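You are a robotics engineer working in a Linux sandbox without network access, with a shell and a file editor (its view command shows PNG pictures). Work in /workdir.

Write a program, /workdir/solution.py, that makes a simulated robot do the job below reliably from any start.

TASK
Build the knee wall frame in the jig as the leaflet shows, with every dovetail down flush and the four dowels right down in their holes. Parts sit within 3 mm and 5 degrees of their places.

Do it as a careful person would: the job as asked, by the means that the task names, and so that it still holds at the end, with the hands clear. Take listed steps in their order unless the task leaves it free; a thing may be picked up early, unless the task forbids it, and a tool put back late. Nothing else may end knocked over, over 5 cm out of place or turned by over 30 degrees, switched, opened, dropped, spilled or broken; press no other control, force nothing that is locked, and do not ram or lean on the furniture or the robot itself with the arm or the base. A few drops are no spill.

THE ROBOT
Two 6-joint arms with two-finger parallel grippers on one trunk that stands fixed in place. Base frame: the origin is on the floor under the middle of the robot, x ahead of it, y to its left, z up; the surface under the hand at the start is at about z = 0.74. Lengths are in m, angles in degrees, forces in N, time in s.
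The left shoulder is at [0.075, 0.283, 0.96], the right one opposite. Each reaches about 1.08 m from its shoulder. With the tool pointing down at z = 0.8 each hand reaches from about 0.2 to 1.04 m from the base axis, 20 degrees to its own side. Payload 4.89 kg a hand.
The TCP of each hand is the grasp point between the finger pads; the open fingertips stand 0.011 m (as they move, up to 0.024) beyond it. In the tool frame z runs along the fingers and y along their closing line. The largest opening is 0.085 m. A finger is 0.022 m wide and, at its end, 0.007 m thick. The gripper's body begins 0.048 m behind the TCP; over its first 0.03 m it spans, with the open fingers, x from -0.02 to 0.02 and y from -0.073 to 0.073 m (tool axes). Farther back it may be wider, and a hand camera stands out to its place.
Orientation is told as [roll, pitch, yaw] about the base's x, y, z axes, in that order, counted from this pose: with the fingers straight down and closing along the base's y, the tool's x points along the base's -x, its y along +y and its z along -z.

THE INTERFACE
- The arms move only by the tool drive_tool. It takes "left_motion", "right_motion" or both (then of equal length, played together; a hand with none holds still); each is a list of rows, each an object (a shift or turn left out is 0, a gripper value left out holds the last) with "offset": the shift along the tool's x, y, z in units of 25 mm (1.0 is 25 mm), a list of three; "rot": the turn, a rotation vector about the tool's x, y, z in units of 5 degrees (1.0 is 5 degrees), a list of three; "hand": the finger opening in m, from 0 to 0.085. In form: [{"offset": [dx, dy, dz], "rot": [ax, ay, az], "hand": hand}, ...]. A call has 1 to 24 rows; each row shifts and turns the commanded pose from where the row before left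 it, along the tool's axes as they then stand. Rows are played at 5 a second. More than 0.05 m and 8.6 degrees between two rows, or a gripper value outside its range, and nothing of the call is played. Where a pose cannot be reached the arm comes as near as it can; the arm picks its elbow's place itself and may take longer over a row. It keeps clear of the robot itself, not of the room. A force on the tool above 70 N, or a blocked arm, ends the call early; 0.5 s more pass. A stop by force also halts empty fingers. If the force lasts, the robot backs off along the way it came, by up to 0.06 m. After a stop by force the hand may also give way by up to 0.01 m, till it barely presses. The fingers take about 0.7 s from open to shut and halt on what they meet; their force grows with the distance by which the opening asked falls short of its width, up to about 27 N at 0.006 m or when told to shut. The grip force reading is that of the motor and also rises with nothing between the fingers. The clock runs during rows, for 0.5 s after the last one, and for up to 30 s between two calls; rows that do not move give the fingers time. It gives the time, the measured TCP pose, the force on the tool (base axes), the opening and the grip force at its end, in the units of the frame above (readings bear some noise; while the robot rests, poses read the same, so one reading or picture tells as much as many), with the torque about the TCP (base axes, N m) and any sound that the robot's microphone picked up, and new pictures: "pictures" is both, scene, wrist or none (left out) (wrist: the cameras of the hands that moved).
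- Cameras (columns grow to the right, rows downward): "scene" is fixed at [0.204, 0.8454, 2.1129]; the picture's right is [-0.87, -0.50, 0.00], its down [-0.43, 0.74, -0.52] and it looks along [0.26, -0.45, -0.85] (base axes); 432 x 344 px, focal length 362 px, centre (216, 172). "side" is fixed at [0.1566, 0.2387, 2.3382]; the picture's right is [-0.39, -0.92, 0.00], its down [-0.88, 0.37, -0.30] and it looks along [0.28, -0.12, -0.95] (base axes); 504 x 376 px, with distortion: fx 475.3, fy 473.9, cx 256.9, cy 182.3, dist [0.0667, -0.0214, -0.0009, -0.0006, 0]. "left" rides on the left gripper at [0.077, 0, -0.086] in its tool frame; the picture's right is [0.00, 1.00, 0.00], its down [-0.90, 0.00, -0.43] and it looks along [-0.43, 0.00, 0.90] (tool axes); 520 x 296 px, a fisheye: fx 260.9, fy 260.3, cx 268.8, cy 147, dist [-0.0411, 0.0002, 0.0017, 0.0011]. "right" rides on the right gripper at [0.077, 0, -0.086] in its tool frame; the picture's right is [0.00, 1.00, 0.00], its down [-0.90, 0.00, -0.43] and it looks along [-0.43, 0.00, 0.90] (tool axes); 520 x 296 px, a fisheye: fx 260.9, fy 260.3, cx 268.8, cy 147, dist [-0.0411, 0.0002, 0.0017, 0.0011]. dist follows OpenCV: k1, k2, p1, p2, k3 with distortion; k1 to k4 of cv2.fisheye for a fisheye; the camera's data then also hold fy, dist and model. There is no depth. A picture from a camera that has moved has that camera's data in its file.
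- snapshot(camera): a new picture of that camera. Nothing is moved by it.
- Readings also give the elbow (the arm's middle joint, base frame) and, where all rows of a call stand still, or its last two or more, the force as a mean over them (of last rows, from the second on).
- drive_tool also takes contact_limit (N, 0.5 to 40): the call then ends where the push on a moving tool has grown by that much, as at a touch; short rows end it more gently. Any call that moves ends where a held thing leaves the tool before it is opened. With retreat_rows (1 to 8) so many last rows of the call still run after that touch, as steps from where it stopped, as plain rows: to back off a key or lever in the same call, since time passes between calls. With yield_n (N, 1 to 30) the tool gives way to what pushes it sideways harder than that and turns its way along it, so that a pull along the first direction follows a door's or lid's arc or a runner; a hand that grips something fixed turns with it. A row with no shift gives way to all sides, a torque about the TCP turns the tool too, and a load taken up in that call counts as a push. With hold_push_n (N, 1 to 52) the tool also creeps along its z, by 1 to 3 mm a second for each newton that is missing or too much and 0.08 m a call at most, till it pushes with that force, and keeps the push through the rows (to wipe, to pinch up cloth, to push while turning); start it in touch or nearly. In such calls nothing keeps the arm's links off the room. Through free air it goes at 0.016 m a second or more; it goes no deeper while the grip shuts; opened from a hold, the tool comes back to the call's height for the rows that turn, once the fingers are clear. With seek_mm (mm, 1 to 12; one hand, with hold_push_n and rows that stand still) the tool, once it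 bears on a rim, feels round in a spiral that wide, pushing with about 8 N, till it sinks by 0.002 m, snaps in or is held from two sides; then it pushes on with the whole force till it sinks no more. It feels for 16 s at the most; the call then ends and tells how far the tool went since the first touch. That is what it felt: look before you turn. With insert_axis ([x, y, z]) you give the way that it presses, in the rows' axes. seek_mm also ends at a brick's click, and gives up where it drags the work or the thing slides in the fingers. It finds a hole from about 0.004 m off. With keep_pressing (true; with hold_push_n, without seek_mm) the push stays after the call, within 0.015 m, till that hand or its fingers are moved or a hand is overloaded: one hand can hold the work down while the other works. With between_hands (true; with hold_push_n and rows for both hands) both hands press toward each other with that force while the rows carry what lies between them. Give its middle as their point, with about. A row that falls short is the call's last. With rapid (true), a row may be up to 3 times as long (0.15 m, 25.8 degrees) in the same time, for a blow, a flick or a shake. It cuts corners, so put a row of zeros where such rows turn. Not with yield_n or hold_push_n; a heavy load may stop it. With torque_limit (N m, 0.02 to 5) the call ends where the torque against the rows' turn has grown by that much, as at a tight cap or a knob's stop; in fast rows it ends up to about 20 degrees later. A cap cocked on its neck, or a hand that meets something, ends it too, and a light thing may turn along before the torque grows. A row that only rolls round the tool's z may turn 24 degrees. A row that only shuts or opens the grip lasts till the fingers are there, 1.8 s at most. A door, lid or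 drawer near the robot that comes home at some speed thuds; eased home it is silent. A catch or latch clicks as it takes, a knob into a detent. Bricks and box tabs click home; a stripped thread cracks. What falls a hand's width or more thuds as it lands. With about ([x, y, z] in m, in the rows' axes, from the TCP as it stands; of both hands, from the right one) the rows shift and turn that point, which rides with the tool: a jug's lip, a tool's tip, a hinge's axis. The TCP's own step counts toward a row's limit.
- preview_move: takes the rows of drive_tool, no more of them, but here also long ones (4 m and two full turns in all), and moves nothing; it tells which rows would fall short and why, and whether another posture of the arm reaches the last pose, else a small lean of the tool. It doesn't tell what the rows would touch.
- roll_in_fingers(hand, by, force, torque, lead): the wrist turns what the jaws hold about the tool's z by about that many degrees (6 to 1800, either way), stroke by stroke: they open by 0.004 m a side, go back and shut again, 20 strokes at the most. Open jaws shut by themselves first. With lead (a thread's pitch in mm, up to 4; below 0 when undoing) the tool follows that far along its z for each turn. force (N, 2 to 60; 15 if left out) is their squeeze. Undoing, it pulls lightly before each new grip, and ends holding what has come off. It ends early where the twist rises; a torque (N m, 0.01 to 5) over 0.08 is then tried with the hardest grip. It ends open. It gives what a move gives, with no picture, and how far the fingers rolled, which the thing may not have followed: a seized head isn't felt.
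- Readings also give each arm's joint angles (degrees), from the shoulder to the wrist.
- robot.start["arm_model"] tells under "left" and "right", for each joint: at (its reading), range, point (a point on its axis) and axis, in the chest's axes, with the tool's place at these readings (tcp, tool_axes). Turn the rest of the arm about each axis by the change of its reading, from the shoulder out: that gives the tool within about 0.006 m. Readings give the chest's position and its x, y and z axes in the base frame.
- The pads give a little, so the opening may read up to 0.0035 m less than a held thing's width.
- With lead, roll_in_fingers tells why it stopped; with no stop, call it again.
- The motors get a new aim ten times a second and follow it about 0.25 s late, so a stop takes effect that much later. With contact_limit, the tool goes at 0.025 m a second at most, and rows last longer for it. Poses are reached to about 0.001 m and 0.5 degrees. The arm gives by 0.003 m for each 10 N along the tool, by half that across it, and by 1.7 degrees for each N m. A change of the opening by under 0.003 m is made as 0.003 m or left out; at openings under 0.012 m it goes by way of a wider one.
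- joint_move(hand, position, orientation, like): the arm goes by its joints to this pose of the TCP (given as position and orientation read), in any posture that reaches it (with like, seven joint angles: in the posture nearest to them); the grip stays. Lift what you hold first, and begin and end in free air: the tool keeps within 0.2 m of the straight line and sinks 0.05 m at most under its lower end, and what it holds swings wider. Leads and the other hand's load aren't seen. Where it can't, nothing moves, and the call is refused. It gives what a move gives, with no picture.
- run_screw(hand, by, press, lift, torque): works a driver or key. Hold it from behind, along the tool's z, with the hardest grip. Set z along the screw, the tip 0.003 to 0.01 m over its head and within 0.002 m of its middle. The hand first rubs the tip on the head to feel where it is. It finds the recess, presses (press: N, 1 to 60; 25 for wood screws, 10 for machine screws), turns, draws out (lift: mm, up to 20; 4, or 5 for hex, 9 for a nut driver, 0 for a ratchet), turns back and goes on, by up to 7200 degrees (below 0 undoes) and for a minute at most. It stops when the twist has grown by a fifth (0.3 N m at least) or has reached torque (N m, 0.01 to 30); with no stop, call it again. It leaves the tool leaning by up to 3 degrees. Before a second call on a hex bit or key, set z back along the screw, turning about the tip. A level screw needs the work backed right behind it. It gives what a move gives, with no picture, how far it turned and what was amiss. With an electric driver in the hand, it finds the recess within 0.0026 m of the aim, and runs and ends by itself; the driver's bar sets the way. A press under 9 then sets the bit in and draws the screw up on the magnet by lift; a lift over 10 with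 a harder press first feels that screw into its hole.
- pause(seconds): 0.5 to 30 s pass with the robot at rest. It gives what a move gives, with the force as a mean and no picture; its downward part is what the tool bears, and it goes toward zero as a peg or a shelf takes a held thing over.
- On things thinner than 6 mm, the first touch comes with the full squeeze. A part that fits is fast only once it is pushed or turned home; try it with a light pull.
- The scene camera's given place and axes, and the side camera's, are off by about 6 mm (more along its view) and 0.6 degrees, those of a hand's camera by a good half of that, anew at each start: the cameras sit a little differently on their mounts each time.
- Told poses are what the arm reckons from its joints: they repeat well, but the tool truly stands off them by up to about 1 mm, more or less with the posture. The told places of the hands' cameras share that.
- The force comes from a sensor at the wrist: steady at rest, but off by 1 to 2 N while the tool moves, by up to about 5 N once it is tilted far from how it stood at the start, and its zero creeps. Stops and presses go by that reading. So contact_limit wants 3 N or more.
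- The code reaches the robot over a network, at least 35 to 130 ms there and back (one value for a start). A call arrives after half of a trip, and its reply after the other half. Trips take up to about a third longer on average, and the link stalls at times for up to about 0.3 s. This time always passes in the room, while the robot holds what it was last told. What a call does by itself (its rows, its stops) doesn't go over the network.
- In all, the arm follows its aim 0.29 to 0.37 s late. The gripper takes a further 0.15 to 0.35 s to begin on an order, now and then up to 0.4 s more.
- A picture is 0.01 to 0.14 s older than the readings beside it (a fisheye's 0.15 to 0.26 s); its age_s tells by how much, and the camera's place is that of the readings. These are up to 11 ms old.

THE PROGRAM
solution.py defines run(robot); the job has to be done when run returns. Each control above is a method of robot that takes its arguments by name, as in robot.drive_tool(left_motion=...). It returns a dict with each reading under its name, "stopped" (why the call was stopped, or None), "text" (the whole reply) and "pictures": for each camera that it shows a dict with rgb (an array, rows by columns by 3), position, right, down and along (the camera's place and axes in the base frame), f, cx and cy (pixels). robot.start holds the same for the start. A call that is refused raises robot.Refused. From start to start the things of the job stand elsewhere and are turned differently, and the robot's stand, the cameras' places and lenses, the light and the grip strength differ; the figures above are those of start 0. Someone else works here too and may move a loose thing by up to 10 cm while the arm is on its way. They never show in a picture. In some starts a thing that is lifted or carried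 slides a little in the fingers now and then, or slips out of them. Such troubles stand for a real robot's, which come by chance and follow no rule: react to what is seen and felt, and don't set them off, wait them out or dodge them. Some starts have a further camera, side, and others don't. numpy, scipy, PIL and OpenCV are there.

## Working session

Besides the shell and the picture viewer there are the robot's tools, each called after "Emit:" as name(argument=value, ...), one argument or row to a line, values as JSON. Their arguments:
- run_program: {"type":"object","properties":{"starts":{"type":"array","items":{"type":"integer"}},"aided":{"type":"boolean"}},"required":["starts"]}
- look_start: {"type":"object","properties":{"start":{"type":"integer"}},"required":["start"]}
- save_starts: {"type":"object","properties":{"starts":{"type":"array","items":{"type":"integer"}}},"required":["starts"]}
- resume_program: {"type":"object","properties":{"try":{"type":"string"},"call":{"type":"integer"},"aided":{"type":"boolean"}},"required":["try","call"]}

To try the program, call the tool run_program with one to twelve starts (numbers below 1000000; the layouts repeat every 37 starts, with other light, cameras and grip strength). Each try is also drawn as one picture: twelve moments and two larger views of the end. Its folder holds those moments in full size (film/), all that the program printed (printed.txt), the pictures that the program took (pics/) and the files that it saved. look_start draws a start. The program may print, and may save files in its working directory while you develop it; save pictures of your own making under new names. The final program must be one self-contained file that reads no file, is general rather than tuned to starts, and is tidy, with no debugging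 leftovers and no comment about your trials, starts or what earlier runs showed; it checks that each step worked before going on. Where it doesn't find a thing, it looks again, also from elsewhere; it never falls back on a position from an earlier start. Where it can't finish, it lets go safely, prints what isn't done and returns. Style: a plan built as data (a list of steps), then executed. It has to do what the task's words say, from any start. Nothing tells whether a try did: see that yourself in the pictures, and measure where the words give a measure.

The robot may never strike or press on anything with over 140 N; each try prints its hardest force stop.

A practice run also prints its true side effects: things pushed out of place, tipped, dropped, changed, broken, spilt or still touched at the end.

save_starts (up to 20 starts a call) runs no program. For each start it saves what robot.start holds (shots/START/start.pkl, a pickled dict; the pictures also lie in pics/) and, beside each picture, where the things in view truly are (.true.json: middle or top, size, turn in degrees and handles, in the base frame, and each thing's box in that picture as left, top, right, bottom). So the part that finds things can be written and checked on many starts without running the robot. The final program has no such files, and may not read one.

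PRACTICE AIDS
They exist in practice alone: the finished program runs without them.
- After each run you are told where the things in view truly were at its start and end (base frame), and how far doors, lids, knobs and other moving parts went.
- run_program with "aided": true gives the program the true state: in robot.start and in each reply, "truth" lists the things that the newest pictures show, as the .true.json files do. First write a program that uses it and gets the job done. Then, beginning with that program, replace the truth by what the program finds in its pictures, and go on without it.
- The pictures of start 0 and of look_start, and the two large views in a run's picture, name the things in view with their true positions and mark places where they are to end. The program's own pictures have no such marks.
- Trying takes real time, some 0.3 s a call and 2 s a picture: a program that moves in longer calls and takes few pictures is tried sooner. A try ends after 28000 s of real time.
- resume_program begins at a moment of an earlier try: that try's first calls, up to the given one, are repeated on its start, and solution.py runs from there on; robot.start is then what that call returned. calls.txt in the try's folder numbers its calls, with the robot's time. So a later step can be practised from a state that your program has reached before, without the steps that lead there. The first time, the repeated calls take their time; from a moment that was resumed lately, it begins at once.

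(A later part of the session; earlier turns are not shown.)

View /workdir/tmp/s0_side.png

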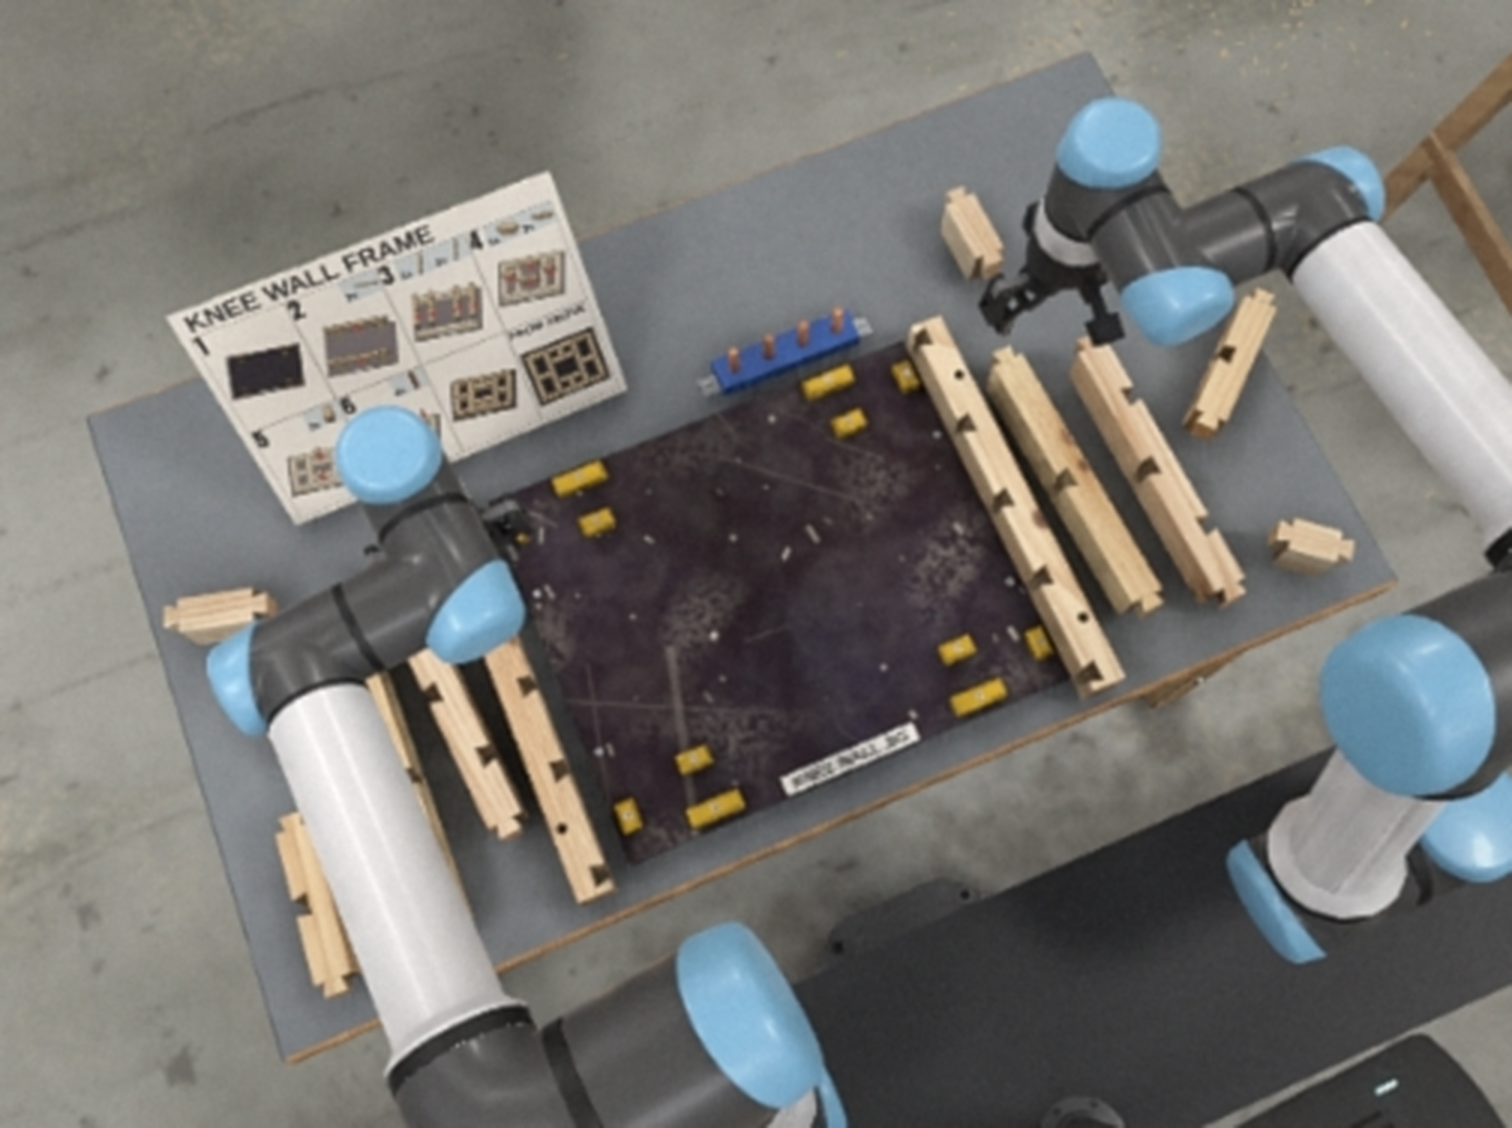

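View /workdir/tmp/s0_scene.png

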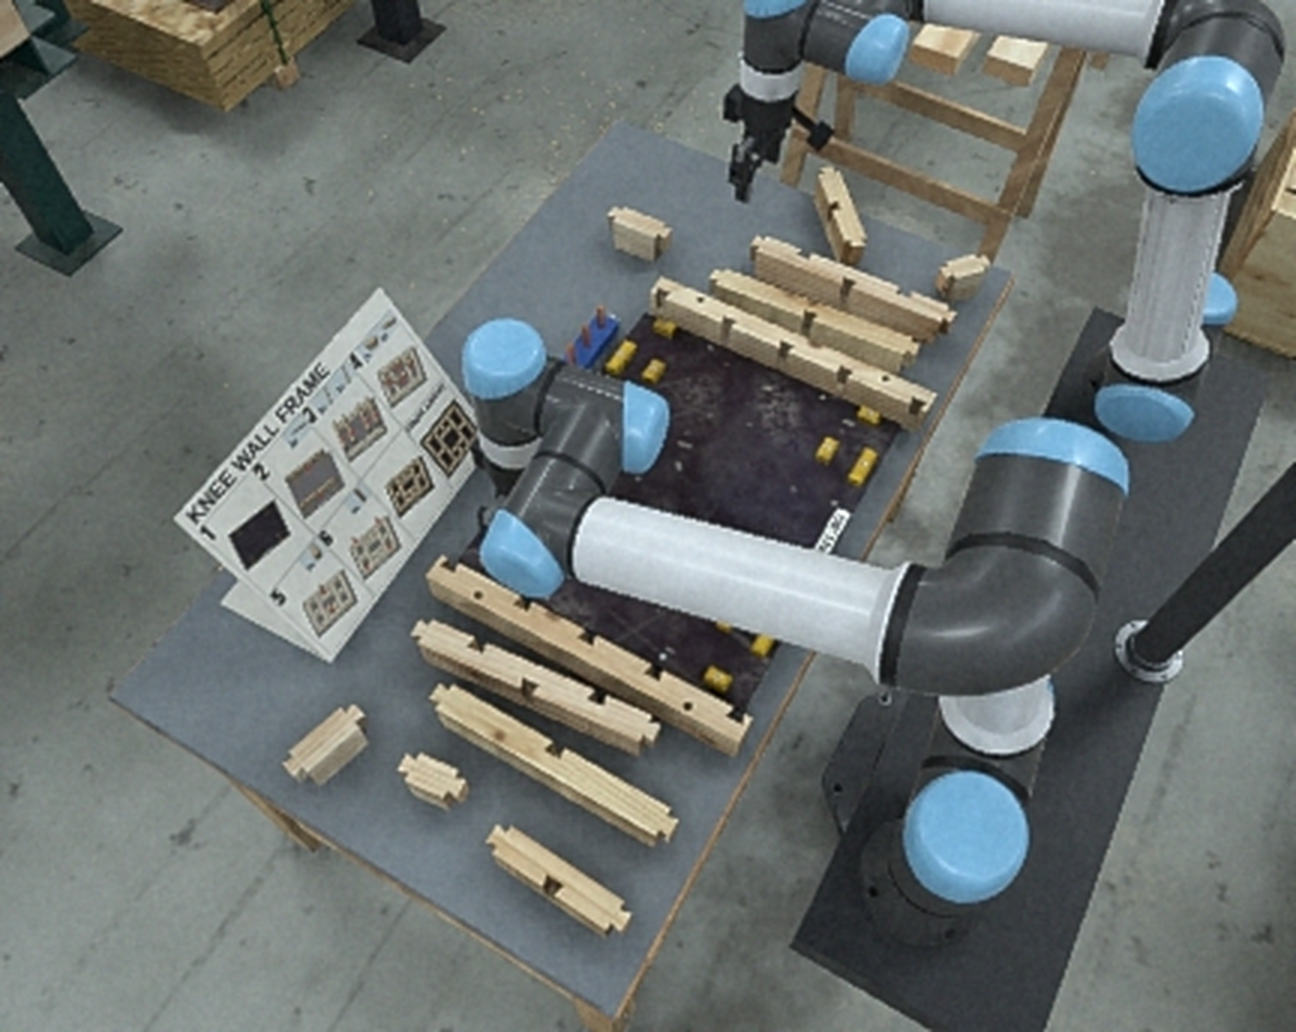

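View /workdir/tmp/s0_left.png

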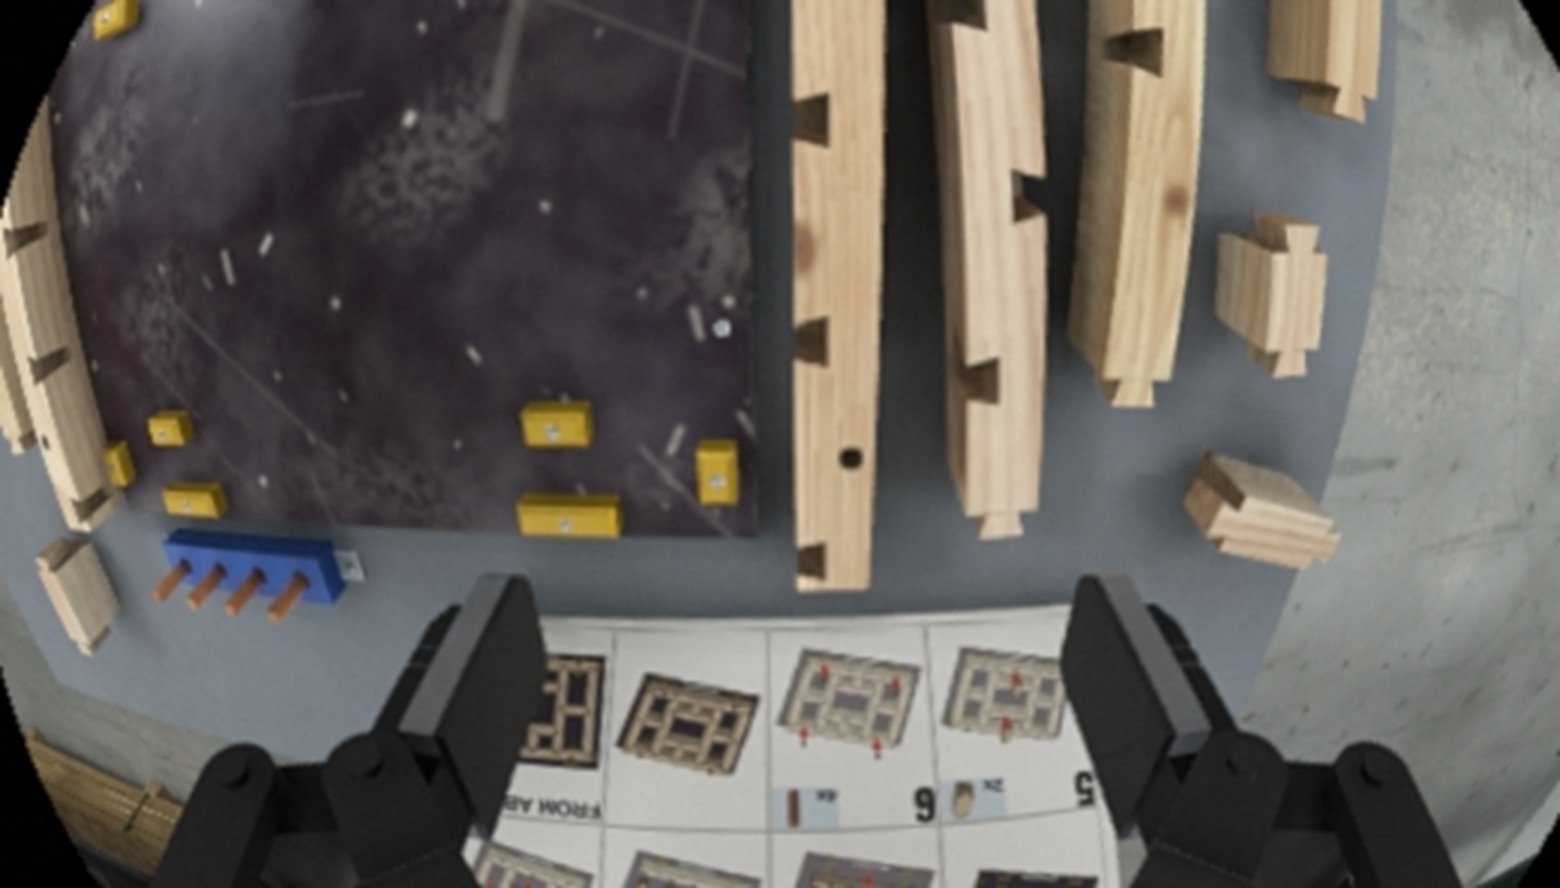

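View /workdir/tmp/s0_right.png

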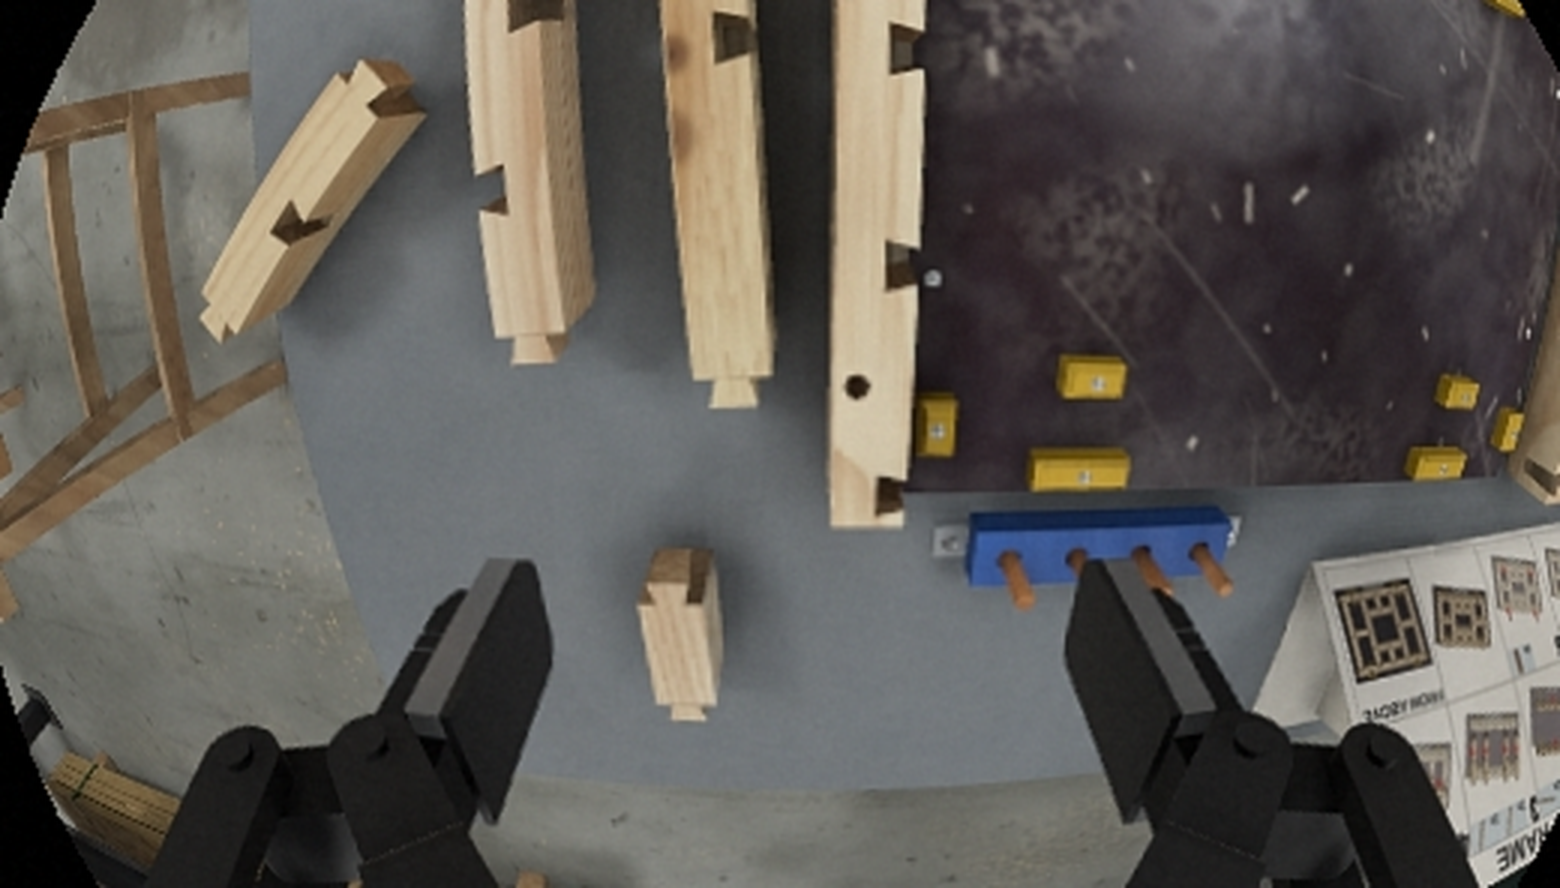

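Emit:
look_start(
  start=6,
)

```text
t: 0.0
left_position: [0.6119, 0.1603, 1.0312]
left_orientation: [-0.1, -0.1, 0.0]
left_contact_force: [0.0, 0.0, 0.0]
left_wrist_torque: [0.0, 0.0, 0.0]
left_finger_gap: 0.0853
left_grasp_force: 0.1
left_joint angles: [12.5, 15.7, 0.0, 88.5, 104.3, 89.9, 12.4]
left_elbow: [0.1711, 0.3879, 1.3689]
right_position: [0.5144, -0.3157, 0.9858]
right_orientation: [0.0, 0.1, 0.0]
right_contact_force: [0.0, 0.0, 0.0]
right_wrist_torque: [0.0, 0.0, 0.0]
right_finger_gap: 0.0853
right_grasp_force: 0.1
right_joint angles: [-3.8, -1.7, 0.0, 115.3, 113.5, 90.0, -3.8]
right_elbow: [0.0479, -0.412, 1.3849]
chest position: [-0.0001, 0.0001, 0.9603]
chest axes: [[1.0, 0.0, 0.0], [0.0, 1.0, 0.0], [0.0, 0.0, 1.0]]
pictures: runs/003_start6/pics/000_scene.png, runs/003_start6/pics/000_right.png, runs/003_start6/pics/000_left.png, runs/003_start6/pics/000_side.png
```

```bash
cd /workdir; python3 - <<'E'
from PIL import Image, ImageDraw
for cam in ['scene','side']:
    ims=[Image.open(f'shots/{s}/pics/000_{cam}.png') for s in range(12)]
    print([i.size for i in ims])
    W=Image.new('RGB',(4*480,3*380))
    for k,im in enumerate(ims):
        im=im.copy(); im.thumbnail((480,380)); ImageDraw.Draw(im).text((3,3),str(k),fill='red'); W.paste(im,(k%4*480,k//4*380))
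    W.save(f'tmp/m_{cam}.png')
import pickle, numpy as np
for s in range(37):
    st=pickle.load(open(f'shots/{s}/start.pkl','rb'))
    P=st['pictures']
    print(s, st['left_position'], st['right_position'], st['chest position'], [(c,P[c]['rgb'].shape[:2],P[c]['f'],P[c].get('model')) for c in P], P['scene']['position'])
E
```

```text
[(432, 344), (432, 344), (432, 344), (432, 344), (432, 344), (432, 344), (432, 344), (432, 344), (432, 344), (432, 344), (432, 344), (432, 344)]
[(504, 376), (504, 376), (504, 376), (504, 376), (504, 376), (504, 376), (504, 376), (504, 376), (504, 376), (504, 376), (504, 376), (504, 376)]
0 [0.6309, 0.3464, 1.0576] [0.6535, -0.2717, 1.0672] [0.0, 0.0002, 0.9599] [('scene', (344, 432), 361.6, None), ('right', (296, 520), 260.9, 'fisheye'), ('left', (296, 520), 260.9, 'fisheye'), ('side', (376, 504), 475.3, 'radial')] [0.204  0.8454 2.1129]
1 [0.5563, 0.3, 1.0188] [0.5473, -0.1186, 1.0647] [0.0001, 0.0001, 0.9599] [('scene', (344, 432), 330.8, None), ('right', (296, 520), 260.9, 'fisheye'), ('left', (296, 520), 260.9, 'fisheye'), ('side', (376, 504), 405.8, 'radial')] [1.3176 0.5942 1.6342]
2 [0.5379, 0.1574, 1.0157] [0.519, -0.2122, 1.0605] [-0.0001, 0.0001, 0.9602] [('scene', (344, 432), 375.5, None), ('right', (296, 520), 260.9, 'fisheye'), ('left', (296, 520), 260.9, 'fisheye'), ('side', (376, 504), 488.0, 'radial')] [0.1992 0.9229 2.0155]
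3 [0.591, 0.1788, 1.019] [0.6237, -0.3444, 1.0221] [0.0001, -0.0, 0.9599] [('scene', (344, 432), 288.3, None), ('right', (296, 520), 260.9, 'fisheye'), ('left', (296, 520), 260.9, 'fisheye'), ('side', (376, 504), 356.3, 'radial')] [1.1696 0.7138 1.5728]
4 [0.5607, 0.3898, 0.9899] [0.5273, -0.1904, 1.0657] [0.0001, -0.0001, 0.96] [('scene', (344, 432), 326.0, None), ('right', (296, 520), 260.9, 'fisheye'), ('left', (296, 520), 260.9, 'fisheye'), ('side', (376, 504), 465.0, 'radial')] [ 1.3151 -0.5227  1.5334]
5 [0.5709, 0.1778, 1.0678] [0.5719, -0.3212, 1.0637] [-0.0, 0.0002, 0.96] [('scene', (344, 432), 472.6, None), ('right', (296, 520), 260.9, 'fisheye'), ('left', (296, 520), 260.9, 'fisheye'), ('side', (376, 504), 385.9, 'radial')] [-0.1004 -1.0688  2.2194]
6 [0.6119, 0.1603, 1.0312] [0.5144, -0.3157, 0.9858] [-0.0001, 0.0001, 0.9603] [('scene', (344, 432), 472.6, None), ('right', (296, 520), 260.9, 'fisheye'), ('left', (296, 520), 260.9, 'fisheye'), ('side', (376, 504), 456.0, 'radial')] [-1.8000e-03 -1.2934e+00  2.0799e+00]
7 [0.6999, 0.3307, 0.9893] [0.52, -0.2096, 1.0769] [-0.0, -0.0002, 0.96] [('scene', (344, 432), 312.3, None), ('right', (296, 520), 260.9, 'fisheye'), ('left', (296, 520), 260.9, 'fisheye'), ('side', (376, 504), 401.5, 'radial')] [1.2961 0.3422 1.7716]
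8 [0.6399, 0.282, 1.0183] [0.6016, -0.2208, 1.044] [0.0001, 0.0, 0.9601] [('scene', (344, 432), 327.4, None), ('right', (296, 520), 260.9, 'fisheye'), ('left', (296, 520), 260.9, 'fisheye'), ('side', (376, 504), 388.0, 'radial')] [1.2839 0.4026 1.8353]
9 [0.527, 0.1884, 1.0933] [0.6324, -0.2671, 1.0368] [0.0, 0.0002, 0.9599] [('scene', (344, 432), 321.8, None), ('right', (296, 520), 260.9, 'fisheye'), ('left', (296, 520), 260.9, 'fisheye'), ('side', (376, 504), 275.7, 'radial')] [0.1338 0.9112 1.453 ]
10 [0.5475, 0.1211, 1.0316] [0.5322, -0.3255, 1.0347] [0.0, 0.0001, 0.9601] [('scene', (344, 432), 472.6, None), ('right', (296, 520), 260.9, 'fisheye'), ('left', (296, 520), 260.9, 'fisheye'), ('side', (376, 504), 308.1, 'radial')] [0.0253 1.1413 1.6186]
11 [0.5756, 0.1822, 1.0949] [0.6196, -0.2276, 0.9986] [0.0, 0.0001, 0.9599] [('scene', (344, 432), 341.3, None), ('right', (296, 520), 260.9, 'fisheye'), ('left', (296, 520), 260.9, 'fisheye'), ('side', (376, 504), 412.4, 'radial')] [ 1.0963 -0.5985  1.6451]
12 [0.6454, 0.3148, 1.0183] [0.5236, -0.1988, 1.0569] [-0.0, -0.0001, 0.96] [('scene', (344, 432), 322.4, None), ('right', (296, 520), 260.9, 'fisheye'), ('left', (296, 520), 260.9, 'fisheye'), ('side', (376, 504), 304.1, 'radial')] [-0.0538  0.7739  1.4909]
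13 [0.7172, 0.3017, 1.004] [0.6453, -0.2751, 1.0739] [0.0001, 0.0001, 0.96] [('scene', (344, 432), 352.2, None), ('right', (296, 520), 260.9, 'fisheye'), ('left', (296, 520), 260.9, 'fisheye'), ('side', (376, 504), 359.2, 'radial')] [ 0.0975 -0.8588  1.4765]
14 [0.6371, 0.3545, 1.0266] [0.6157, -0.2088, 1.061] [-0.0002, 0.0, 0.96] [('scene', (344, 432), 338.1, None), ('right', (296, 520), 260.9, 'fisheye'), ('left', (296, 520), 260.9, 'fisheye'), ('side', (376, 504), 428.8, 'radial')] [1.1906 0.6224 1.8246]
15 [0.6919, 0.3221, 1.0067] [0.5227, -0.202, 1.0779] [-0.0, 0.0, 0.9598] [('scene', (344, 432), 331.3, None), ('right', (296, 520), 260.9, 'fisheye'), ('left', (296, 520), 260.9, 'fisheye'), ('side', (376, 504), 340.6, 'radial')] [ 0.3299 -0.9166  1.4961]
16 [0.5303, 0.1816, 1.047] [0.672, -0.3409, 1.0752] [0.0001, 0.0, 0.9599] [('scene', (344, 432), 333.8, None), ('right', (296, 520), 260.9, 'fisheye'), ('left', (296, 520), 260.9, 'fisheye'), ('side', (376, 504), 354.6, 'radial')] [0.1593 0.8769 1.4614]
17 [0.6325, 0.327, 1.0332] [0.5553, -0.0766, 1.0382] [-0.0, 0.0002, 0.96] [('scene', (344, 432), 322.3, None), ('right', (296, 520), 260.9, 'fisheye'), ('left', (296, 520), 260.9, 'fisheye'), ('side', (376, 504), 393.5, 'radial')] [1.2389 0.7411 1.6406]
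18 [0.5835, 0.3197, 1.0021] [0.5322, -0.1762, 1.075] [-0.0, -0.0001, 0.96] [('scene', (344, 432), 260.2, None), ('right', (296, 520), 260.9, 'fisheye'), ('left', (296, 520), 260.9, 'fisheye'), ('side', (376, 504), 252.3, 'radial')] [0.2982 0.8033 1.755 ]
19 [0.5383, 0.1574, 1.0238] [0.5201, -0.2107, 1.0453] [-0.0, -0.0001, 0.9599] [('scene', (344, 432), 373.6, None), ('right', (296, 520), 260.9, 'fisheye'), ('left', (296, 520), 260.9, 'fisheye'), ('side', (376, 504), 383.4, 'radial')] [0.0741 0.7132 2.0363]
20 [0.5944, 0.286, 1.0485] [0.5734, -0.3302, 1.0381] [0.0001, 0.0001, 0.9601] [('scene', (344, 432), 295.5, None), ('right', (296, 520), 260.9, 'fisheye'), ('left', (296, 520), 260.9, 'fisheye'), ('side', (376, 504), 386.9, 'radial')] [ 0.3337 -0.7187  1.7491]
21 [0.6273, 0.3189, 1.049] [0.5953, -0.2774, 1.082] [0.0001, -0.0001, 0.96] [('scene', (344, 432), 349.1, None), ('right', (296, 520), 260.9, 'fisheye'), ('left', (296, 520), 260.9, 'fisheye'), ('side', (376, 504), 429.6, 'radial')] [ 1.2046 -0.6549  1.7017]
22 [0.5815, 0.1826, 0.9878] [0.5081, -0.2363, 1.0411] [0.0001, 0.0002, 0.96] [('scene', (344, 432), 362.4, None), ('right', (296, 520), 260.9, 'fisheye'), ('left', (296, 520), 260.9, 'fisheye'), ('side', (376, 504), 513.1, 'radial')] [-0.0132  0.5582  2.1603]
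23 [0.6069, 0.2855, 0.9876] [0.6328, -0.3124, 1.069] [-0.0001, -0.0001, 0.9601] [('scene', (344, 432), 374.1, None), ('right', (296, 520), 260.9, 'fisheye'), ('left', (296, 520), 260.9, 'fisheye'), ('side', (376, 504), 485.0, 'radial')] [0.0302 0.7047 2.1131]
24 [0.5015, 0.4018, 1.0777] [0.6052, -0.1562, 1.0518] [0.0001, -0.0001, 0.9599] [('scene', (344, 432), 313.0, None), ('right', (296, 520), 260.9, 'fisheye'), ('left', (296, 520), 260.9, 'fisheye'), ('side', (376, 504), 346.3, 'radial')] [ 1.377  -0.1049  1.637 ]
25 [0.6575, 0.1872, 1.0239] [0.5601, -0.2871, 0.9944] [-0.0, -0.0002, 0.9598] [('scene', (344, 432), 330.0, None), ('right', (296, 520), 260.9, 'fisheye'), ('left', (296, 520), 260.9, 'fisheye'), ('side', (376, 504), 387.0, 'radial')] [1.4288 0.1361 1.6719]
26 [0.6659, 0.3043, 1.0051] [0.5842, -0.2842, 1.0117] [0.0001, -0.0001, 0.96] [('scene', (344, 432), 300.4, None), ('right', (296, 520), 260.9, 'fisheye'), ('left', (296, 520), 260.9, 'fisheye'), ('side', (376, 504), 383.7, 'radial')] [ 0.8577 -0.5562  1.8375]
27 [0.6247, 0.3446, 0.9862] [0.552, -0.0961, 1.0374] [-0.0, 0.0001, 0.9602] [('scene', (344, 432), 402.7, None), ('right', (296, 520), 260.9, 'fisheye'), ('left', (296, 520), 260.9, 'fisheye'), ('side', (376, 504), 422.9, 'radial')] [ 0.049  -0.6011  2.0787]
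28 [0.6294, 0.3319, 1.0084] [0.6452, -0.2756, 1.0387] [-0.0001, 0.0001, 0.9599] [('scene', (344, 432), 472.6, None), ('right', (296, 520), 260.9, 'fisheye'), ('left', (296, 520), 260.9, 'fisheye'), ('side', (376, 504), 402.7, 'radial')] [ 1.2821 -0.8966  1.9765]
29 [0.6575, 0.3878, 0.9945] [0.5956, -0.1507, 1.0736] [-0.0002, 0.0002, 0.96] [('scene', (344, 432), 347.7, None), ('right', (296, 520), 260.9, 'fisheye'), ('left', (296, 520), 260.9, 'fisheye'), ('side', (376, 504), 401.9, 'radial')] [1.3255 0.6643 1.7235]
30 [0.555, 0.3248, 1.0041] [0.533, -0.1739, 0.9879] [0.0001, -0.0001, 0.9599] [('scene', (344, 432), 368.1, None), ('right', (296, 520), 260.9, 'fisheye'), ('left', (296, 520), 260.9, 'fisheye'), ('side', (376, 504), 314.3, 'radial')] [0.1937 1.0317 1.9166]
31 [0.5886, 0.3037, 1.0151] [0.5754, -0.1818, 1.0151] [0.0001, 0.0001, 0.9602] [('scene', (344, 432), 470.3, None), ('right', (296, 520), 260.9, 'fisheye'), ('left', (296, 520), 260.9, 'fisheye'), ('side', (376, 504), 376.7, 'radial')] [0.0875 1.3321 2.2528]
32 [0.6394, 0.4239, 1.0223] [0.5472, -0.1206, 1.0854] [0.0001, 0.0, 0.96] [('scene', (344, 432), 352.8, None), ('right', (296, 520), 260.9, 'fisheye'), ('left', (296, 520), 260.9, 'fisheye'), ('side', (376, 504), 513.1, 'radial')] [ 1.0517 -0.6734  1.5796]
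33 [0.5445, 0.131, 1.0168] [0.6307, -0.4125, 1.0655] [0.0001, 0.0001, 0.96] [('scene', (344, 432), 331.7, None), ('right', (296, 520), 260.9, 'fisheye'), ('left', (296, 520), 260.9, 'fisheye'), ('side', (376, 504), 397.0, 'radial')] [1.2232 0.6241 1.5727]
34 [0.541, 0.1467, 1.0658] [0.605, -0.3571, 1.0314] [-0.0001, -0.0, 0.9601] [('scene', (344, 432), 377.4, None), ('right', (296, 520), 260.9, 'fisheye'), ('left', (296, 520), 260.9, 'fisheye'), ('side', (376, 504), 341.5, 'radial')] [0.2156 0.923  1.986 ]
35 [0.6905, 0.3561, 1.0186] [0.6831, -0.3431, 0.9998] [0.0002, 0.0002, 0.9599] [('scene', (344, 432), 472.6, None), ('right', (296, 520), 260.9, 'fisheye'), ('left', (296, 520), 260.9, 'fisheye'), ('side', (376, 504), 402.7, 'radial')] [-0.7054  1.1479  1.8135]
36 [0.5524, 0.3585, 1.0926] [0.5573, -0.0639, 1.0027] [-0.0, -0.0001, 0.9599] [('scene', (344, 432), 406.7, None), ('right', (296, 520), 260.9, 'fisheye'), ('left', (296, 520), 260.9, 'fisheye'), ('side', (376, 504), 323.7, 'radial')] [0.1734 1.0516 1.984 ]
```

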